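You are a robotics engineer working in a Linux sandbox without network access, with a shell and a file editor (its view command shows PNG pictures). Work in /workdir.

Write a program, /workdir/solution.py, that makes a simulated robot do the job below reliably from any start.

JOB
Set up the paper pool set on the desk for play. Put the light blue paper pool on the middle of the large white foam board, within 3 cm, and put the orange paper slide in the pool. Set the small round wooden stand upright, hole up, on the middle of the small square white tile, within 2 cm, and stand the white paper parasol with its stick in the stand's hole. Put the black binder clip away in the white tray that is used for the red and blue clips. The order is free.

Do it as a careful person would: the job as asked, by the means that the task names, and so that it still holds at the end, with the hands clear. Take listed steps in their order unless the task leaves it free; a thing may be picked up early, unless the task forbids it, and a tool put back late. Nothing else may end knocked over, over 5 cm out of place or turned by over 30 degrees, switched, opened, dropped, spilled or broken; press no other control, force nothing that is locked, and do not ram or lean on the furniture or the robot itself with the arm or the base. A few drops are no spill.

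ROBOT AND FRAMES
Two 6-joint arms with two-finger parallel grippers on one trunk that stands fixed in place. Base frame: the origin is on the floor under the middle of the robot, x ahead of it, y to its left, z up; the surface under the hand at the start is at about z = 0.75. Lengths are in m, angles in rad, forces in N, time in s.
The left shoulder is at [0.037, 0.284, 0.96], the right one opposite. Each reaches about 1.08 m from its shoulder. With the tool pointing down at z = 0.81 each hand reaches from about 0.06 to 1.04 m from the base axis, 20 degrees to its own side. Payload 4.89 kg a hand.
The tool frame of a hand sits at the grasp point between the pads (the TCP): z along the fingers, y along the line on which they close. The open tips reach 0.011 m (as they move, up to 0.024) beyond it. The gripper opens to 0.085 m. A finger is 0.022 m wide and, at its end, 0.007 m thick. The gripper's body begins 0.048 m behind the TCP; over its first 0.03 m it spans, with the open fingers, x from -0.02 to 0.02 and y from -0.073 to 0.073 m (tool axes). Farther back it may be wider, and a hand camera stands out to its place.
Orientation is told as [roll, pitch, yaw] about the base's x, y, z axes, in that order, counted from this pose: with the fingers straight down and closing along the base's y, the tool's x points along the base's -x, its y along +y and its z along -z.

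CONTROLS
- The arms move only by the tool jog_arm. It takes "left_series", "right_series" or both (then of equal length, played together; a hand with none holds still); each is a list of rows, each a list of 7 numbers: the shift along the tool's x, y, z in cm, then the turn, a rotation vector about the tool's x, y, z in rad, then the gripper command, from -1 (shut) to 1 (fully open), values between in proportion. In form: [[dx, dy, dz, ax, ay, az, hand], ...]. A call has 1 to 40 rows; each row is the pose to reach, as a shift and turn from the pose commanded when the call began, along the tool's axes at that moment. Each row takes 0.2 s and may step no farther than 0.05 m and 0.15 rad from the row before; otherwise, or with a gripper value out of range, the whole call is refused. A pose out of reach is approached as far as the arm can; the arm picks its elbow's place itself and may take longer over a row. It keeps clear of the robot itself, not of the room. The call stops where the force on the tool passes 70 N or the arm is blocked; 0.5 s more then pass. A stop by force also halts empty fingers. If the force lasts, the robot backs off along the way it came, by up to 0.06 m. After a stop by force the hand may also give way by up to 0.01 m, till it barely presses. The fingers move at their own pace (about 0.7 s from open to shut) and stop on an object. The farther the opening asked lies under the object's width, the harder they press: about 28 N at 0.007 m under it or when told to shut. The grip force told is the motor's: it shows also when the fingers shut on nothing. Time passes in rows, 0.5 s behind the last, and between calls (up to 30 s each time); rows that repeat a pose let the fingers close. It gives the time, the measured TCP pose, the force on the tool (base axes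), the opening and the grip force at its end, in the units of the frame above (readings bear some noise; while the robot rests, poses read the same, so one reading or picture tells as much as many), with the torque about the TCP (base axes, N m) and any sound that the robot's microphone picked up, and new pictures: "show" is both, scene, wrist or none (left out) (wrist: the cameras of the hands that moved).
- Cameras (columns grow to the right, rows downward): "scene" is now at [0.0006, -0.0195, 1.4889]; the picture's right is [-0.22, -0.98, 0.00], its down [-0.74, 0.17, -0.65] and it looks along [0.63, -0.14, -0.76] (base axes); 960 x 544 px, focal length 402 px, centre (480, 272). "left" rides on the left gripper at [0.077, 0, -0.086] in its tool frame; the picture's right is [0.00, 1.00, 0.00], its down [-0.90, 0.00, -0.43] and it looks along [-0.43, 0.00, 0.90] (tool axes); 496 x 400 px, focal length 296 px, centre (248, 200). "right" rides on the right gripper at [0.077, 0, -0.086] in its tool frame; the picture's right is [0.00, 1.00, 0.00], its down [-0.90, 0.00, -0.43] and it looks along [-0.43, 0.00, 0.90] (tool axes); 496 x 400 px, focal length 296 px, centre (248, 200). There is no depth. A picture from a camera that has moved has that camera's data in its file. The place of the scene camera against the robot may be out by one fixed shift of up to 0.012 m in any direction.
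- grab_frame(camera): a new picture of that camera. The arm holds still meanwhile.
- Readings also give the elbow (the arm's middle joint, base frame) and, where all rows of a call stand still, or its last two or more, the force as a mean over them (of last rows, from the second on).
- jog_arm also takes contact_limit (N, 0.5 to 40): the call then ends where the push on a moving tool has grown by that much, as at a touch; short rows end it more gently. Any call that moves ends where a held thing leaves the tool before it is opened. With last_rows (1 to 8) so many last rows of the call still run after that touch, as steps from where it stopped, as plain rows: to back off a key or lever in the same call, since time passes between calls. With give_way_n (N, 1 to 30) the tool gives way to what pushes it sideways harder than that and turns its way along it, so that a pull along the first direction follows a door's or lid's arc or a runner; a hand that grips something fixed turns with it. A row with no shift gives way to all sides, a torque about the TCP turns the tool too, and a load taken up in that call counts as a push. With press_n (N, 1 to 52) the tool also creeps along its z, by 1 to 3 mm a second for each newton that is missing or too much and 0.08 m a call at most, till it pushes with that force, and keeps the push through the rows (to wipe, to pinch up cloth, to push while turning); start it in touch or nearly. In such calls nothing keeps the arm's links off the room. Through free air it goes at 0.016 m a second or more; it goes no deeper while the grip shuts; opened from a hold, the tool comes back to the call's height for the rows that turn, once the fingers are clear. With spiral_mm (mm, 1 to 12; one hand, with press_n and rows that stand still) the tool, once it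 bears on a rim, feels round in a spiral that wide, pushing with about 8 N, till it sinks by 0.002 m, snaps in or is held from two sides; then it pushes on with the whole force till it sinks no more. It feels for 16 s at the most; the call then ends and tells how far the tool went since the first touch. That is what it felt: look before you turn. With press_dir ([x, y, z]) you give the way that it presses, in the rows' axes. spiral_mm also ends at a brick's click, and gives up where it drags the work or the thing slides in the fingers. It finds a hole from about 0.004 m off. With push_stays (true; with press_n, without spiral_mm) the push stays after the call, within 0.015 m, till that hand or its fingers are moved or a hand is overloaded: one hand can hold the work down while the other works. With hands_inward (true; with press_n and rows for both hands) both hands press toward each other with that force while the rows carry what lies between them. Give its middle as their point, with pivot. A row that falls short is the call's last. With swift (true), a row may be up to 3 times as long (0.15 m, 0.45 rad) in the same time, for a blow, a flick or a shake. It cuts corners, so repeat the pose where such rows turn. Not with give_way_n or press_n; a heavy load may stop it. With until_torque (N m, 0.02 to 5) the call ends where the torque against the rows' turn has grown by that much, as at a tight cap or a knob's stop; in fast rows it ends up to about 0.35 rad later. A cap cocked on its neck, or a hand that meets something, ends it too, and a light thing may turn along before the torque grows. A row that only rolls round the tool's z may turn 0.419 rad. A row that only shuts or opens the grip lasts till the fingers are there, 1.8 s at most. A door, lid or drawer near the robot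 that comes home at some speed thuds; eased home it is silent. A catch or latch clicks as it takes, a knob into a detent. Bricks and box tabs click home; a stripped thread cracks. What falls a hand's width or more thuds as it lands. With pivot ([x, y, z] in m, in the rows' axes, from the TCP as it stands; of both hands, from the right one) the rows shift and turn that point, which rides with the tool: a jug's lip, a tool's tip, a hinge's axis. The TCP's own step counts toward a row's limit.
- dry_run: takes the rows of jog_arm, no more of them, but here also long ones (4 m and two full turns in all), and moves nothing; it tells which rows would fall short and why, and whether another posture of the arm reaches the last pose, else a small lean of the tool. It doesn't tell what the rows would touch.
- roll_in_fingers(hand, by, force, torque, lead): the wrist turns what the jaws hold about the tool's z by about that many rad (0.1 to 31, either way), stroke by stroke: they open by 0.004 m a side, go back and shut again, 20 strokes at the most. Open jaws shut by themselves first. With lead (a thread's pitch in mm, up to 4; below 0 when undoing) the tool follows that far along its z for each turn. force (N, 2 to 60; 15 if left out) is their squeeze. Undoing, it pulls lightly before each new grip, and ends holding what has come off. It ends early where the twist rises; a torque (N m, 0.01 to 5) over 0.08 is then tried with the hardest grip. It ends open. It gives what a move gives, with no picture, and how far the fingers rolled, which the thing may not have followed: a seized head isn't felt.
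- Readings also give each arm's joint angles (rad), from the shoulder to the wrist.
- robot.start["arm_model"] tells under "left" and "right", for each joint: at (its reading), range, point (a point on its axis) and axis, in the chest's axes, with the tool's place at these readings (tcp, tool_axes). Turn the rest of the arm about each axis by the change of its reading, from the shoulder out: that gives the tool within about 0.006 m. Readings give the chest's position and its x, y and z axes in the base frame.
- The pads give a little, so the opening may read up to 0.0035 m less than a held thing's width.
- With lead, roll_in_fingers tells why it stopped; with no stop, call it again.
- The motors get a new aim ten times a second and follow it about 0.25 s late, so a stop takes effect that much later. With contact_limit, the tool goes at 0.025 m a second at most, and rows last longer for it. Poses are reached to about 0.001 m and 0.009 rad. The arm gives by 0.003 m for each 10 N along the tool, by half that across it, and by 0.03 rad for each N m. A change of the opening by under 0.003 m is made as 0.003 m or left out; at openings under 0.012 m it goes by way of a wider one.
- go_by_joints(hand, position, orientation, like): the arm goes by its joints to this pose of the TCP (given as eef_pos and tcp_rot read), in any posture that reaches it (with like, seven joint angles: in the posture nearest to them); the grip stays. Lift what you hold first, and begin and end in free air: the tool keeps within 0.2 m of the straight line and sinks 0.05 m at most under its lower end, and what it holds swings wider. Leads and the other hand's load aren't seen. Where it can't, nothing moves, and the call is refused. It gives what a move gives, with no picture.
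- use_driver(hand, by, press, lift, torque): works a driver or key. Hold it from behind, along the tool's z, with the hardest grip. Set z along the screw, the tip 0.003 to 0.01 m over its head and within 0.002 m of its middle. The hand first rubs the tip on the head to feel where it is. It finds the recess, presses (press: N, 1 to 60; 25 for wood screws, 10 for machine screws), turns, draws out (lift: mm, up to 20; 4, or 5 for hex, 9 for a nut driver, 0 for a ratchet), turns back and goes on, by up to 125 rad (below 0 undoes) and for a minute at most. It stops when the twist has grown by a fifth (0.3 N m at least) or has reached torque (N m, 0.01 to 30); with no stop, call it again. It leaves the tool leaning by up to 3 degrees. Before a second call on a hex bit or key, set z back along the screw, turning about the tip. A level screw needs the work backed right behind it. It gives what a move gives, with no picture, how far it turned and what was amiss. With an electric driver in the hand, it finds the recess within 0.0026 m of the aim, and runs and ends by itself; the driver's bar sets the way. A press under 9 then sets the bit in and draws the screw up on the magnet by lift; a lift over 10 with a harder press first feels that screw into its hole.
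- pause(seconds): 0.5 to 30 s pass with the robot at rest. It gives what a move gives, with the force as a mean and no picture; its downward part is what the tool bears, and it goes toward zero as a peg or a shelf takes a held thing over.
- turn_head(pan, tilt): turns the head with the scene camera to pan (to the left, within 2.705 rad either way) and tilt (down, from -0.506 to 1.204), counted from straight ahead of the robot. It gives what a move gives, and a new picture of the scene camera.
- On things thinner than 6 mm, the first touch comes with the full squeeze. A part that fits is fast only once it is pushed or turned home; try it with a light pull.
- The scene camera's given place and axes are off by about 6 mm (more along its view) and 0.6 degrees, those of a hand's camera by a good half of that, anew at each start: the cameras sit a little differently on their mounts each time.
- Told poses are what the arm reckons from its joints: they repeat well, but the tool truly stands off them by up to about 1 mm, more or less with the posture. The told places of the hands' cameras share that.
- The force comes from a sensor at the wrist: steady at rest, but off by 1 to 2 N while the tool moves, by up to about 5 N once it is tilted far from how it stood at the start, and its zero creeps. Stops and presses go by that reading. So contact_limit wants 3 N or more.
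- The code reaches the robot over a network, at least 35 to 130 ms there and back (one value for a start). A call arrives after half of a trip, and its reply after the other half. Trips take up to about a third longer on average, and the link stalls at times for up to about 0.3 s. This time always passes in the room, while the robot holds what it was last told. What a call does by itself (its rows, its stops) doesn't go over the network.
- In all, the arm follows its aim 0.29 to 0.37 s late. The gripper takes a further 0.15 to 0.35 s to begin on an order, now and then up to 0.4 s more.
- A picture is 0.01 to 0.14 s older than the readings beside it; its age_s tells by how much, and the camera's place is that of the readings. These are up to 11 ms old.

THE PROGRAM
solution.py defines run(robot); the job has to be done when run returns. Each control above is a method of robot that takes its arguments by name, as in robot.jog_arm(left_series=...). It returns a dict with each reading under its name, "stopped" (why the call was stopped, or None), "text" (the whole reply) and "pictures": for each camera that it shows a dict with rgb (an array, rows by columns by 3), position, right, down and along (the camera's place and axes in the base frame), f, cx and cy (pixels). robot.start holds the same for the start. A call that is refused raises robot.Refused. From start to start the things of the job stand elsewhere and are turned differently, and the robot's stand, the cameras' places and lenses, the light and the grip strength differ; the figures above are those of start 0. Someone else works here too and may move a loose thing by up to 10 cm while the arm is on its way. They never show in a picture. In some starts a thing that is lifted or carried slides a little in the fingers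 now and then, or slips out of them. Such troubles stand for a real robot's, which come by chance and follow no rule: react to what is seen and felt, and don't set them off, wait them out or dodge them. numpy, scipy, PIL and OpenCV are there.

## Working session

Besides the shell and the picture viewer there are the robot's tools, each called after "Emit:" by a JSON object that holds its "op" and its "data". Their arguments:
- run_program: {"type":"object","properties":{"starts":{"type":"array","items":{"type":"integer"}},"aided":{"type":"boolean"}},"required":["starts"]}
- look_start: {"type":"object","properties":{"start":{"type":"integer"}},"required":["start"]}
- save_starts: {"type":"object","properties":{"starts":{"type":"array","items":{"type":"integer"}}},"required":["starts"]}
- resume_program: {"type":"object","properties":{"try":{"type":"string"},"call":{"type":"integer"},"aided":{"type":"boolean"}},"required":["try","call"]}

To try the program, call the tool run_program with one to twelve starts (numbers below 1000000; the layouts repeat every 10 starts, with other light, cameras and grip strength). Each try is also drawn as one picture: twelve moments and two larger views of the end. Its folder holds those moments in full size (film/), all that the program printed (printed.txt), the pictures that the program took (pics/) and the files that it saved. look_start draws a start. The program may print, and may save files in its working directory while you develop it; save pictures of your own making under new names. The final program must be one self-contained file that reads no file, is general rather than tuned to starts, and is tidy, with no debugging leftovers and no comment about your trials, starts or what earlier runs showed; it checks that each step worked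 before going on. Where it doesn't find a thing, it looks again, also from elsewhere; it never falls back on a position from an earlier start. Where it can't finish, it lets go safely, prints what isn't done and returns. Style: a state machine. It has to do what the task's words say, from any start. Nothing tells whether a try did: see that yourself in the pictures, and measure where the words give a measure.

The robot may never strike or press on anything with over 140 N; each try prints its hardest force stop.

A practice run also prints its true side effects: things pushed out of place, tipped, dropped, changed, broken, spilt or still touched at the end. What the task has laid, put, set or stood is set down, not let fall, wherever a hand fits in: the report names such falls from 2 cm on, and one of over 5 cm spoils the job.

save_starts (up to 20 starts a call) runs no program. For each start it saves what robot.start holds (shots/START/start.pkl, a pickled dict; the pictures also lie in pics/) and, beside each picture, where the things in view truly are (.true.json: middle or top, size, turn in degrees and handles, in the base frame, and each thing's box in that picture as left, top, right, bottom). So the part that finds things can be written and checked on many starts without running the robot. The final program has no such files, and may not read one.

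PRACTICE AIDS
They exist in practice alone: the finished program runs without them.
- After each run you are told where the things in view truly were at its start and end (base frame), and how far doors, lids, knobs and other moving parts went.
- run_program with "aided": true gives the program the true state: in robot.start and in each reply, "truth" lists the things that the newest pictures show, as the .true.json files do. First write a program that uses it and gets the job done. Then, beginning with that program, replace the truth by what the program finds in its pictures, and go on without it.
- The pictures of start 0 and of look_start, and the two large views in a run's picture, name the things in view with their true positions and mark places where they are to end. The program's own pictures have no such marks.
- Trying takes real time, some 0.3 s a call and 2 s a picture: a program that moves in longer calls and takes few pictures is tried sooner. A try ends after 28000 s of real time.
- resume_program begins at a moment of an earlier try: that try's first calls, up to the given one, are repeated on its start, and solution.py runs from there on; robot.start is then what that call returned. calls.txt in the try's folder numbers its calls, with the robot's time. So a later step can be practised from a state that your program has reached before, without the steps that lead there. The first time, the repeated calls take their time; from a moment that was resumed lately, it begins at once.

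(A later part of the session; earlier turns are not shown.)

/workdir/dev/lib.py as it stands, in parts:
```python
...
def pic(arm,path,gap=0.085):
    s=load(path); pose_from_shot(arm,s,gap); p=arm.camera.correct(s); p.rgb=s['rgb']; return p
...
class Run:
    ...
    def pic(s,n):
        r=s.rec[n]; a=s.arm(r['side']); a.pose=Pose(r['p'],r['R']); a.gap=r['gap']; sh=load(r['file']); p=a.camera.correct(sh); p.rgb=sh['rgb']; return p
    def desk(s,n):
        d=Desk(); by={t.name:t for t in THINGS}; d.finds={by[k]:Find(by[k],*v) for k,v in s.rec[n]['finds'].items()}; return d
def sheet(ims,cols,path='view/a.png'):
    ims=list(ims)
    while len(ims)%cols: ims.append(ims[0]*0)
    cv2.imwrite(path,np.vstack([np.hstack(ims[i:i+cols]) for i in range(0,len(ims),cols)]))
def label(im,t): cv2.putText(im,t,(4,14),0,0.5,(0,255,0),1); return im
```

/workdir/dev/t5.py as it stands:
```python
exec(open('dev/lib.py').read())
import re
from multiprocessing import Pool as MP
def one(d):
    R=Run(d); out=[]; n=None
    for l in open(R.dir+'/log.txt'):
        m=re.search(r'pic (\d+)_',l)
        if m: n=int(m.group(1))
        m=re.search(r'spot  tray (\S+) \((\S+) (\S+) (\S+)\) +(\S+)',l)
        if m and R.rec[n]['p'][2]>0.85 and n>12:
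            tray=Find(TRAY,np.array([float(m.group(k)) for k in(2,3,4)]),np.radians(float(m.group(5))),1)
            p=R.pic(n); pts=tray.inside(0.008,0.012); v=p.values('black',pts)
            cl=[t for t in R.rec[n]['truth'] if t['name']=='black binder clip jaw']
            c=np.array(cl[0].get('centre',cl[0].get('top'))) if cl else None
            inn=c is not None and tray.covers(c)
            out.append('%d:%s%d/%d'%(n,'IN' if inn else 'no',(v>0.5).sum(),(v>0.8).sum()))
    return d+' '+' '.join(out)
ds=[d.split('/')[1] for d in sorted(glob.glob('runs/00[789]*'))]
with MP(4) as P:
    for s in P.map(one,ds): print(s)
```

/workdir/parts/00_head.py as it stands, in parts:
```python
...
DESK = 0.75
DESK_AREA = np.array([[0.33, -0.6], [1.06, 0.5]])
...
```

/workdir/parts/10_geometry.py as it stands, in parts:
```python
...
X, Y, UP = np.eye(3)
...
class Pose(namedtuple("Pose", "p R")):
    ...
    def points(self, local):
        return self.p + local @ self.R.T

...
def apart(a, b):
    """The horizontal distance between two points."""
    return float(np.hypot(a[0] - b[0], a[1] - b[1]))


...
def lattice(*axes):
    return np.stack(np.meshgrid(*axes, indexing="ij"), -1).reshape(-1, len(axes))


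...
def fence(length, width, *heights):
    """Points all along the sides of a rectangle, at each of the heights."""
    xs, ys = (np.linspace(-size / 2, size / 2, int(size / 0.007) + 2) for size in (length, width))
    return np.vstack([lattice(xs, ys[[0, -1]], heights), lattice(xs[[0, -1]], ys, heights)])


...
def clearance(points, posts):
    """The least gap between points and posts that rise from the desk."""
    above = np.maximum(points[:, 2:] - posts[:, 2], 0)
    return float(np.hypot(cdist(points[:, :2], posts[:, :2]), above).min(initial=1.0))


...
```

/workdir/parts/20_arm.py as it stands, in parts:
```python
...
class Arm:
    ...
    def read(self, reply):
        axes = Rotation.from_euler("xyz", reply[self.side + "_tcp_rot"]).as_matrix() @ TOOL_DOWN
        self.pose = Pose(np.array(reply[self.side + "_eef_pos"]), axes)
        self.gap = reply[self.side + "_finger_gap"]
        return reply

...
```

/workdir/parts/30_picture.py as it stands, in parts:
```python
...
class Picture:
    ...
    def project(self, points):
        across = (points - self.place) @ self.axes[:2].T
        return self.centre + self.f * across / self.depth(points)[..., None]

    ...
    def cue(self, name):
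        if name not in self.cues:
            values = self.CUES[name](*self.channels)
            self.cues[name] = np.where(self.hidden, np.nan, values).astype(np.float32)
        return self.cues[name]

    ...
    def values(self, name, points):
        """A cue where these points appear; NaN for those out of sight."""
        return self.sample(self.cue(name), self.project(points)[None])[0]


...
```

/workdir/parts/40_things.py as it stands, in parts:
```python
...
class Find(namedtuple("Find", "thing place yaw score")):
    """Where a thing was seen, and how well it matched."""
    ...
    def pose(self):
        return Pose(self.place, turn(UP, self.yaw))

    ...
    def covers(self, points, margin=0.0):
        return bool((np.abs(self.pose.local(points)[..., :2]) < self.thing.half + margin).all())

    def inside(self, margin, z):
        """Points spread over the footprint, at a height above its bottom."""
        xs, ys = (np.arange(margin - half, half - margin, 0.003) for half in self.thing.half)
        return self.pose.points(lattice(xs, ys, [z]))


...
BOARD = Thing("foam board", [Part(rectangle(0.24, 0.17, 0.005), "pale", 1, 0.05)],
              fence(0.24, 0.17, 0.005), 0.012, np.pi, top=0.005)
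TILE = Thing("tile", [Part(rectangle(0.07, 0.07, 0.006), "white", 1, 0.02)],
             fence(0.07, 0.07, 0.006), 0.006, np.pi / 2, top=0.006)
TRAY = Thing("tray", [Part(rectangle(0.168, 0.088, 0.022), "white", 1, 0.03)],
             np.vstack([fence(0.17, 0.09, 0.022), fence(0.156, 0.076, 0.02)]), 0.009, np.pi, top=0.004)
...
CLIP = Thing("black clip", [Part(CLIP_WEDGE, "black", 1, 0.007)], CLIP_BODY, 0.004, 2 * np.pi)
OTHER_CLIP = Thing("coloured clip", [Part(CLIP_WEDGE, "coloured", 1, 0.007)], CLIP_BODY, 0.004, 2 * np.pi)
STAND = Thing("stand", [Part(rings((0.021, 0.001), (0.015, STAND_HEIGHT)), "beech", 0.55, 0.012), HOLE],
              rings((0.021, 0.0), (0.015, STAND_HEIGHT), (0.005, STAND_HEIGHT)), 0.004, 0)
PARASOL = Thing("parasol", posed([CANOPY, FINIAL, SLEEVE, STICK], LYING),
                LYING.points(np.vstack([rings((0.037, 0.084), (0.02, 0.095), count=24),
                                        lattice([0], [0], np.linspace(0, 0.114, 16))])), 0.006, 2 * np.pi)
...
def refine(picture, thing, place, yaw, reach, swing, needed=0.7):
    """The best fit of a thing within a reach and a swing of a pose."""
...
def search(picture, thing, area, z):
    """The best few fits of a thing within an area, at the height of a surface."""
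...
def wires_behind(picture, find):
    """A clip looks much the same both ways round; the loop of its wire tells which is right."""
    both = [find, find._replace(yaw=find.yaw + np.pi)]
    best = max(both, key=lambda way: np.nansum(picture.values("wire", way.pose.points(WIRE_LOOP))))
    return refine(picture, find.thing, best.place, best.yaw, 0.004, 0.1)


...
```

```bash
cd /workdir; cp -r parts old/v2_pre; cat > parts/50_desk.py <<'E'
# ---------------------------------------------------------------- the desk

LIKELY, SURE = 0.35, 0.5


class Desk:
    """What is known about the things on the desk."""

    def __init__(self):
        self.finds = {}         # the last sighting of each thing
        self.fixtures = {}      # further points to keep clear of
        self.handled = set()    # the things that fingers have been at, which may have fallen over

    def floor(self, thing, place):
        """The height of the surface on which a thing would rest there."""
        if thing in (BOARD, TILE, TRAY):
            return DESK
        return max([DESK] + [find.place[2] + base.top for base, find in self.finds.items()
                             if base.top and base is not thing and find.covers(place)])

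    def posts(self, without):
        """Points on all that a hand has to keep clear of."""
        bodies = [find.body for thing, find in self.finds.items() if thing is not without]
        return np.vstack([np.empty((0, 3)), *bodies, *self.fixtures.values()])

    @staticmethod
    def coloured(picture, points):
        return points[picture.values("coloured", points) > 0.5]

    def plausible(self, picture, find):
        """The tray holds coloured clips, the black clip is none, the tile is no part of a larger thing."""
        if find.thing is TRAY:
            return len(self.coloured(picture, find.inside(0.008, 0.012))) > 15
        if find.thing.kind is CLIP:
            middle = find.inside(0.003, 0.01)
            beside = picture.values("black", find.pose.points(fence(0.042, 0.054, 0.007)))
            return (len(self.coloured(picture, middle)) < 0.3 * len(middle)
                    and (find.place[2] > DESK or (beside < 0.6).mean() > 0.85))
        if find.thing is TILE:
            return not any(base.covers(find.place) for base in self.finds.values()
                           if base.thing in (BOARD, TRAY))
        return True

    def spot(self, picture, thing, near=None, reach=0.14):
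        """The best fit of a thing in a picture, near a place or anywhere; None if there is none."""
        area = DESK_AREA if near is None else near[:2] + [[-reach], [reach]]
        z = DESK if near is None else self.floor(thing, near)
        finds = []
        for posture in thing.postures if thing in self.handled else [thing]:
            for find in search(picture, posture, area, z):
                rise = self.floor(thing, find.place) - z
                if abs(rise) > 0.001:
                    find = refine(picture, posture, find.place + rise * UP, find.yaw, 0.006, 0.1)
                if find.score > LIKELY and self.plausible(picture, find):
                    finds.append(wires_behind(picture, find) if posture is CLIP else find)
        return max(finds, key=lambda find: find.score, default=None)

    def merit(self, find):
        """A match counts as much as a better one that was made in the same place."""
        known = self.finds.get(find.thing.kind)
        same = known and known.thing is find.thing and apart(known.place, find.place) < 0.012
        return max(find.score, known.score) if same else find.score

    def note(self, picture, find):
        self.finds[find.thing.kind] = find._replace(score=self.merit(find))
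        if find.thing is TRAY:
            clips = search(picture, OTHER_CLIP, find.place[:2] + [[-0.08], [0.08]], DESK + TRAY.top)
            self.fixtures[TRAY] = np.vstack([self.coloured(picture, find.inside(0.008, 0.012)),
                                             *[wires_behind(picture, clip).body for clip in clips]])

    def note_parasol(self, standing):
        """Once it stands, the parasol is only something to keep clear of."""
        self.fixtures.pop(PARASOL, None)
        if standing:
            self.finds.pop(PARASOL, None)
            self.fixtures[PARASOL] = self.finds[STAND].place + STANDING_PARASOL

    def free_spots(self, find):
        """Bare places for a thing in the middle part of the desk, the nearest first."""
        thing = find.thing.kind
        spots = lattice(np.arange(0.5, 0.8, 0.04), np.arange(-0.28, 0.29, 0.04), [DESK])
        posts = self.posts(without=thing)
        free = [spot for spot in spots if self.floor(thing, spot) == DESK
                and clearance(spot[None], posts) > thing.radius + 0.02]
        return sorted(free, key=lambda spot: apart(spot, spots.mean(0)) + 0.5 * apart(spot, find.place))


E
cat > dev/t6.py <<'E'
exec(open('dev/lib.py').read())
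import re
from multiprocessing import Pool as MP
# with all postures allowed: what is found on the bases?
def one(d):
    R=Run(d); out=[]; n=None
    for l in open(R.dir+'/log.txt'):
        m=re.search(r'pic (\d+)_',l)
        if m: n=int(m.group(1))
        m=re.search(r'spot  (tray|tile) (\S+) \((\S+) (\S+) (\S+)\) +(\S+)',l)
        if m and n>12:
            B,T=(TRAY,CLIP) if m.group(1)=='tray' else (TILE,STAND)
            b=Find(B,np.array([float(m.group(k)) for k in(3,4,5)]),np.radians(float(m.group(6))),1)
            p=R.pic(n); D=Desk(); D.finds={B:b}; s=[]
            for po in T.postures:
                fs=[f for f in search(p,po,b.place[:2]+[[-B.radius],[B.radius]],DESK+B.top) if D.plausible(p,f) and b.covers(f.place,-0.01)]
                s.append('%.2f'%max([f.score for f in fs]) if fs else '-')
            cl=[t for t in R.rec[n]['truth'] if t['name']==('black binder clip jaw' if B is TRAY else 'wooden parasol stand')]
            c=np.array(cl[0].get('centre',cl[0].get('top'))) if cl else None
            inn=c is not None and b.covers(c)
            out.append('%s%d:%s %s'%(B.name[:2],n,'IN' if inn else 'no','/'.join(s)))
    return d+'  '+' | '.join(out)
ds=[d.split('/')[1] for d in sorted(glob.glob('runs/00[789]*'))]
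with MP(2) as P:
    for s in P.map(one,ds): print(s)
E
time python dev/t6.py
```

```text
007_start101  tr54:no -/- | tr57:no -/- | tr78:IN 0.85/0.44 | ti82:no -/- | ti101:IN 0.50/0.28 | tr139:IN 0.83/0.45 | ti141:IN 0.51/0.26
007_start204  tr54:no -/- | tr74:IN 0.76/0.45 | ti76:no -/- | ti95:IN 0.89/0.46 | tr139:IN 0.77/0.44 | ti141:IN 0.87/0.46
007_start308  tr73:no -/- | tr93:IN 0.89/0.44 | ti96:no -/- | ti117:IN 0.88/0.53 | ti150:IN 0.89/0.54 | tr193:IN 0.90/0.40 | ti195:IN 0.84/0.56
008_start1002  tr72:no -/- | tr91:IN 0.82/0.39 | ti94:no -/- | ti113:IN 0.93/0.58 | tr158:IN 0.81/0.39 | ti161:IN 0.86/0.57
008_start1003  tr55:no -/- | tr75:IN 0.78/0.38 | ti79:no -/- | ti100:IN 0.78/0.48 | tr139:IN 0.78/0.38 | ti143:IN 0.77/0.50
008_start1005  tr54:no -/- | tr74:IN 0.80/0.40 | ti76:no -/- | ti95:IN 0.65/0.37 | tr134:IN 0.87/0.42 | ti136:IN 0.69/0.48
008_start1006  tr55:no -/0.23 | tr74:IN 0.86/0.42 | ti76:no -/- | ti95:IN 0.86/0.50 | tr134:IN 0.87/0.43 | ti136:IN 0.83/0.51
008_start1007  tr55:no 0.20/0.22 | tr74:IN 0.85/0.41 | ti76:no -/- | ti95:IN 0.65/0.36 | tr134:IN 0.85/0.33 | ti136:IN 0.63/0.34
008_start1009  tr55:no 0.27/0.44 | tr74:IN 0.82/0.41 | ti76:no -/- | ti95:IN 0.50/0.31 | tr136:IN 0.82/0.41 | ti138:IN 0.49/0.29
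008_start1010  tr63:no -/- | tr82:IN 0.90/0.41 | ti84:no -/- | ti103:IN 0.80/0.48 | tr142:IN 0.90/0.41 | ti144:IN 0.74/0.45
008_start1021  tr55:no 0.27/0.35 | tr75:IN 0.84/0.39 | ti77:no -/- | ti96:IN 0.53/0.37 | ti175:IN 0.53/0.33 | tr213:IN 0.85/0.39 | ti215:IN 0.53/0.31
008_start1034  tr67:no -/- | tr87:IN 0.83/0.42 | ti89:no -/- | ti108:IN 0.90/0.50 | tr152:IN 0.82/0.42 | ti154:IN 0.88/0.48
008_start1048  tr67:no -/- | tr87:IN 0.81/0.36 | ti90:no -/- | ti111:IN 0.90/0.56 | tr152:IN 0.83/0.38 | ti155:IN 0.81/0.49
009_start2000  tr74:no -/- | tr93:no -/- | tr112:IN 0.89/0.43 | ti114:no -/- | ti133:no -/- | ti152:IN 0.84/0.51 | ti174:IN 0.83/0.54 | tr215:IN 0.88/0.42 | ti217:IN 0.83/0.50
009_start2001  tr74:no 0.23/0.34 | tr95:no 0.23/0.31 | tr114:IN 0.80/0.33 | ti116:no -/- | ti135:no -/- | ti141:no -/- | ti162:IN 0.50/0.28 | ti183:IN 0.51/0.29 | tr190:IN 0.86/0.38 | ti192:IN 0.50/0.26
009_start2002  tr74:no -/- | tr94:no -/- | tr113:IN 0.90/0.43 | ti116:no -/- | ti135:no -/- | ti154:IN 0.87/0.47 | ti177:IN 0.87/0.51 | ti187:IN 0.86/0.49 | ti244:IN 0.86/0.48 | tr252:IN 0.87/0.44 | ti255:IN 0.88/0.49
009_start2004  tr73:no -/- | tr92:IN 0.23/0.34 | tr116:IN 0.28/- | tr159:IN 0.23/0.75 | ti161:no -/- | ti180:IN -/- | ti199:IN 0.88/0.47 | ti222:IN 0.87/0.49 | ti243:IN 0.87/0.46 | ti264:IN 0.84/0.49 | ti271:IN 0.87/0.50
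009_start2007  tr74:no -/- | tr93:no 0.19/- | tr125:no -/- | tr159:no -/- | ti161:no -/- | ti180:no -/- | ti199:IN 0.54/0.27 | ti223:IN 0.73/0.43 | ti267:IN 0.71/0.47
009_start2008  tr73:no -/- | tr93:no -/- | tr105:no -/- | tr117:no -/- | ti120:no -/- | ti141:no -/- | ti187:no -/- | ti229:no -/-
real	0m17.043s
user	0m28.995s
sys	0m1.733s
```

```bash
cd /workdir; cat dev/cue.py; cat > dev/t7.py <<'E'
exec(open('dev/lib.py').read())
ims=[]
for d,n in (('009_start2004',92),('009_start2004',116),('009_start2004',159),('008_start1009',55),('008_start1021',55),('008_start1009',74)):
    R=Run(d); p=R.pic(n); t=R.desk(n).finds[TRAY]; c=p.project(t.place[None])[0].astype(int)
    sl=np.s_[max(c[1]-110,0):max(c[1]-110,0)+220,max(c[0]-110,0):max(c[0]-110,0)+220]
    a=p.rgb[:,:,::-1][sl]; b=(np.clip(np.nan_to_num(p.cue('black')),0,1)*255).astype(np.uint8)[sl]
    ims+= [label(cv2.resize(a,None,fx=1.8,fy=1.8,interpolation=cv2.INTER_CUBIC),f'{d}:{n}'),cv2.resize(np.dstack([b]*3),None,fx=1.8,fy=1.8)]
sheet(ims,4)
E
python dev/t7.py
```

```text
# cue.py run:n,n  thing cue,cue
exec(open('dev/lib.py').read())
ims=[]
th={t.name:t for t in THINGS}[sys.argv[1]]; cues=sys.argv[2].split(',')
for a in sys.argv[3:]:
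    name,ns=a.split(':'); R=Run(name)
    for n in map(int,ns.split(',')):
        p=R.pic(n); d=R.desk(n); f=d.finds[th]
        f=refine(p,th,f.place,f.yaw,0.008,0.2,0.5)
        print(name,n,'wood',p.wood,'score %.2f'%f.score,[ (q.cue,round(float(np.nanmean(contrast(p,q,np.r_[f.place,f.yaw][None],0.0036))),2)) for q in th.parts])
        ims.append(draw(p,[f],None,1))
        for c in cues:
            v=p.cue(c) if not c.isdigit() else p.channels[int(c)]*[0.8,2,5][int(c)]+0.75
            ims.append(label(cv2.cvtColor(np.clip(np.nan_to_num(v)*160,0,255).astype(np.uint8),cv2.COLOR_GRAY2BGR),c))
sheet(ims,len(cues)+1)
```

View /workdir/view/a.png

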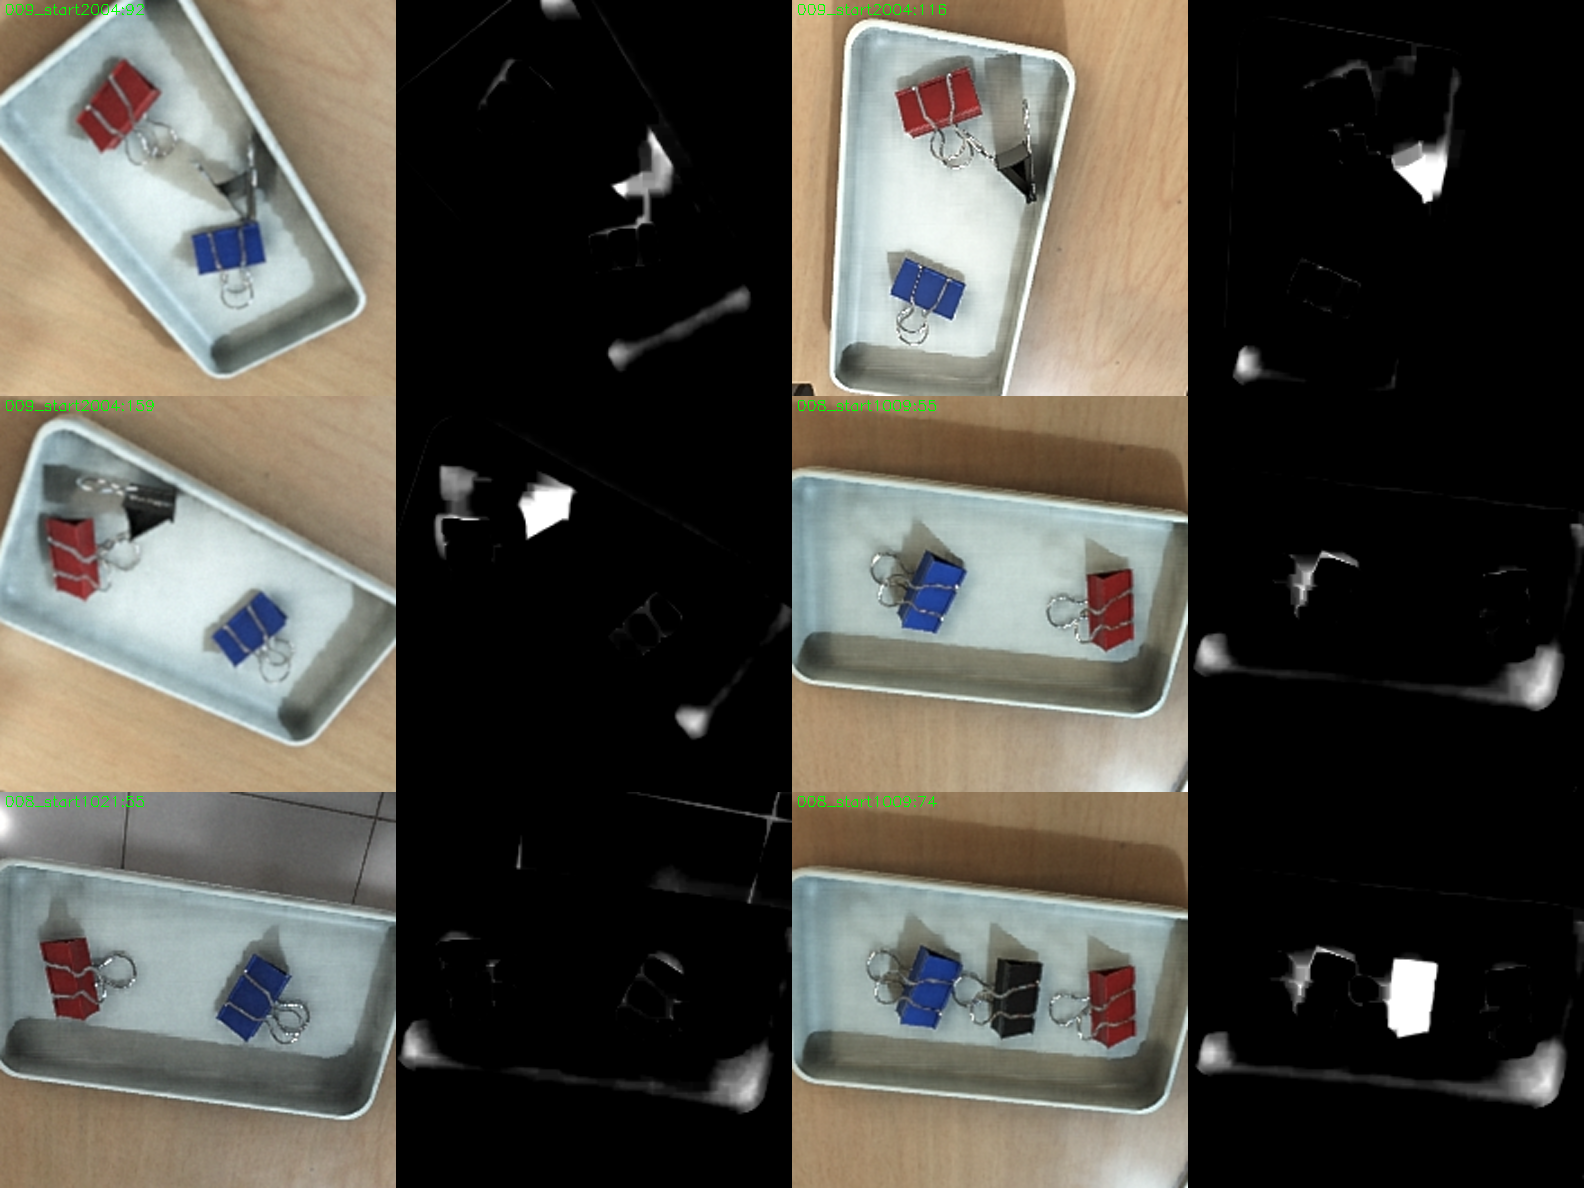

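```bash
cd /workdir; sed -i 's/tray.inside(0.008,0.012)/tray.inside(0.004,0.012)/; s/(v>0.5).sum(),(v>0.8).sum()/(v>0.8).sum(),(v>0.9).sum()/; s/MP(4)/MP(2)/' dev/t5.py; python dev/t5.py
```

```text
007_start101 54:no1/1 57:no0/0 78:IN65/63 139:IN66/63
007_start204 54:no4/3 74:IN66/63 139:IN66/63
007_start308 73:no0/0 93:IN64/62 193:IN60/58
008_start1002 72:no5/1 91:IN66/64 158:IN69/65
008_start1003 55:no0/0 75:IN58/53 139:IN57/53
008_start1005 54:no0/0 74:IN60/56 134:IN63/57
008_start1006 55:no5/2 74:IN67/63 134:IN62/60
008_start1007 55:no1/0 74:IN61/57 134:IN61/58
008_start1009 55:no7/1 74:IN71/62 136:IN70/64
008_start1010 63:no0/0 82:IN63/61 142:IN61/58
008_start1021 55:no2/0 75:IN67/62 213:IN70/63
008_start1034 67:no2/2 87:IN64/62 152:IN63/61
008_start1048 67:no0/0 87:IN56/54 152:IN57/52
009_start2000 74:no0/0 93:no0/0 112:IN67/60 215:IN63/60
009_start2001 74:no1/0 95:no0/0 114:IN66/63 190:IN67/63
009_start2002 74:no3/1 94:no2/1 113:IN60/54 252:IN59/54
009_start2004 73:no2/0 92:IN6/4 116:IN26/21 159:IN33/26
009_start2007 74:no0/0 93:no0/0 125:no0/0 159:no0/0
009_start2008 73:no0/0 93:no0/0 105:no0/0 117:no0/0
```

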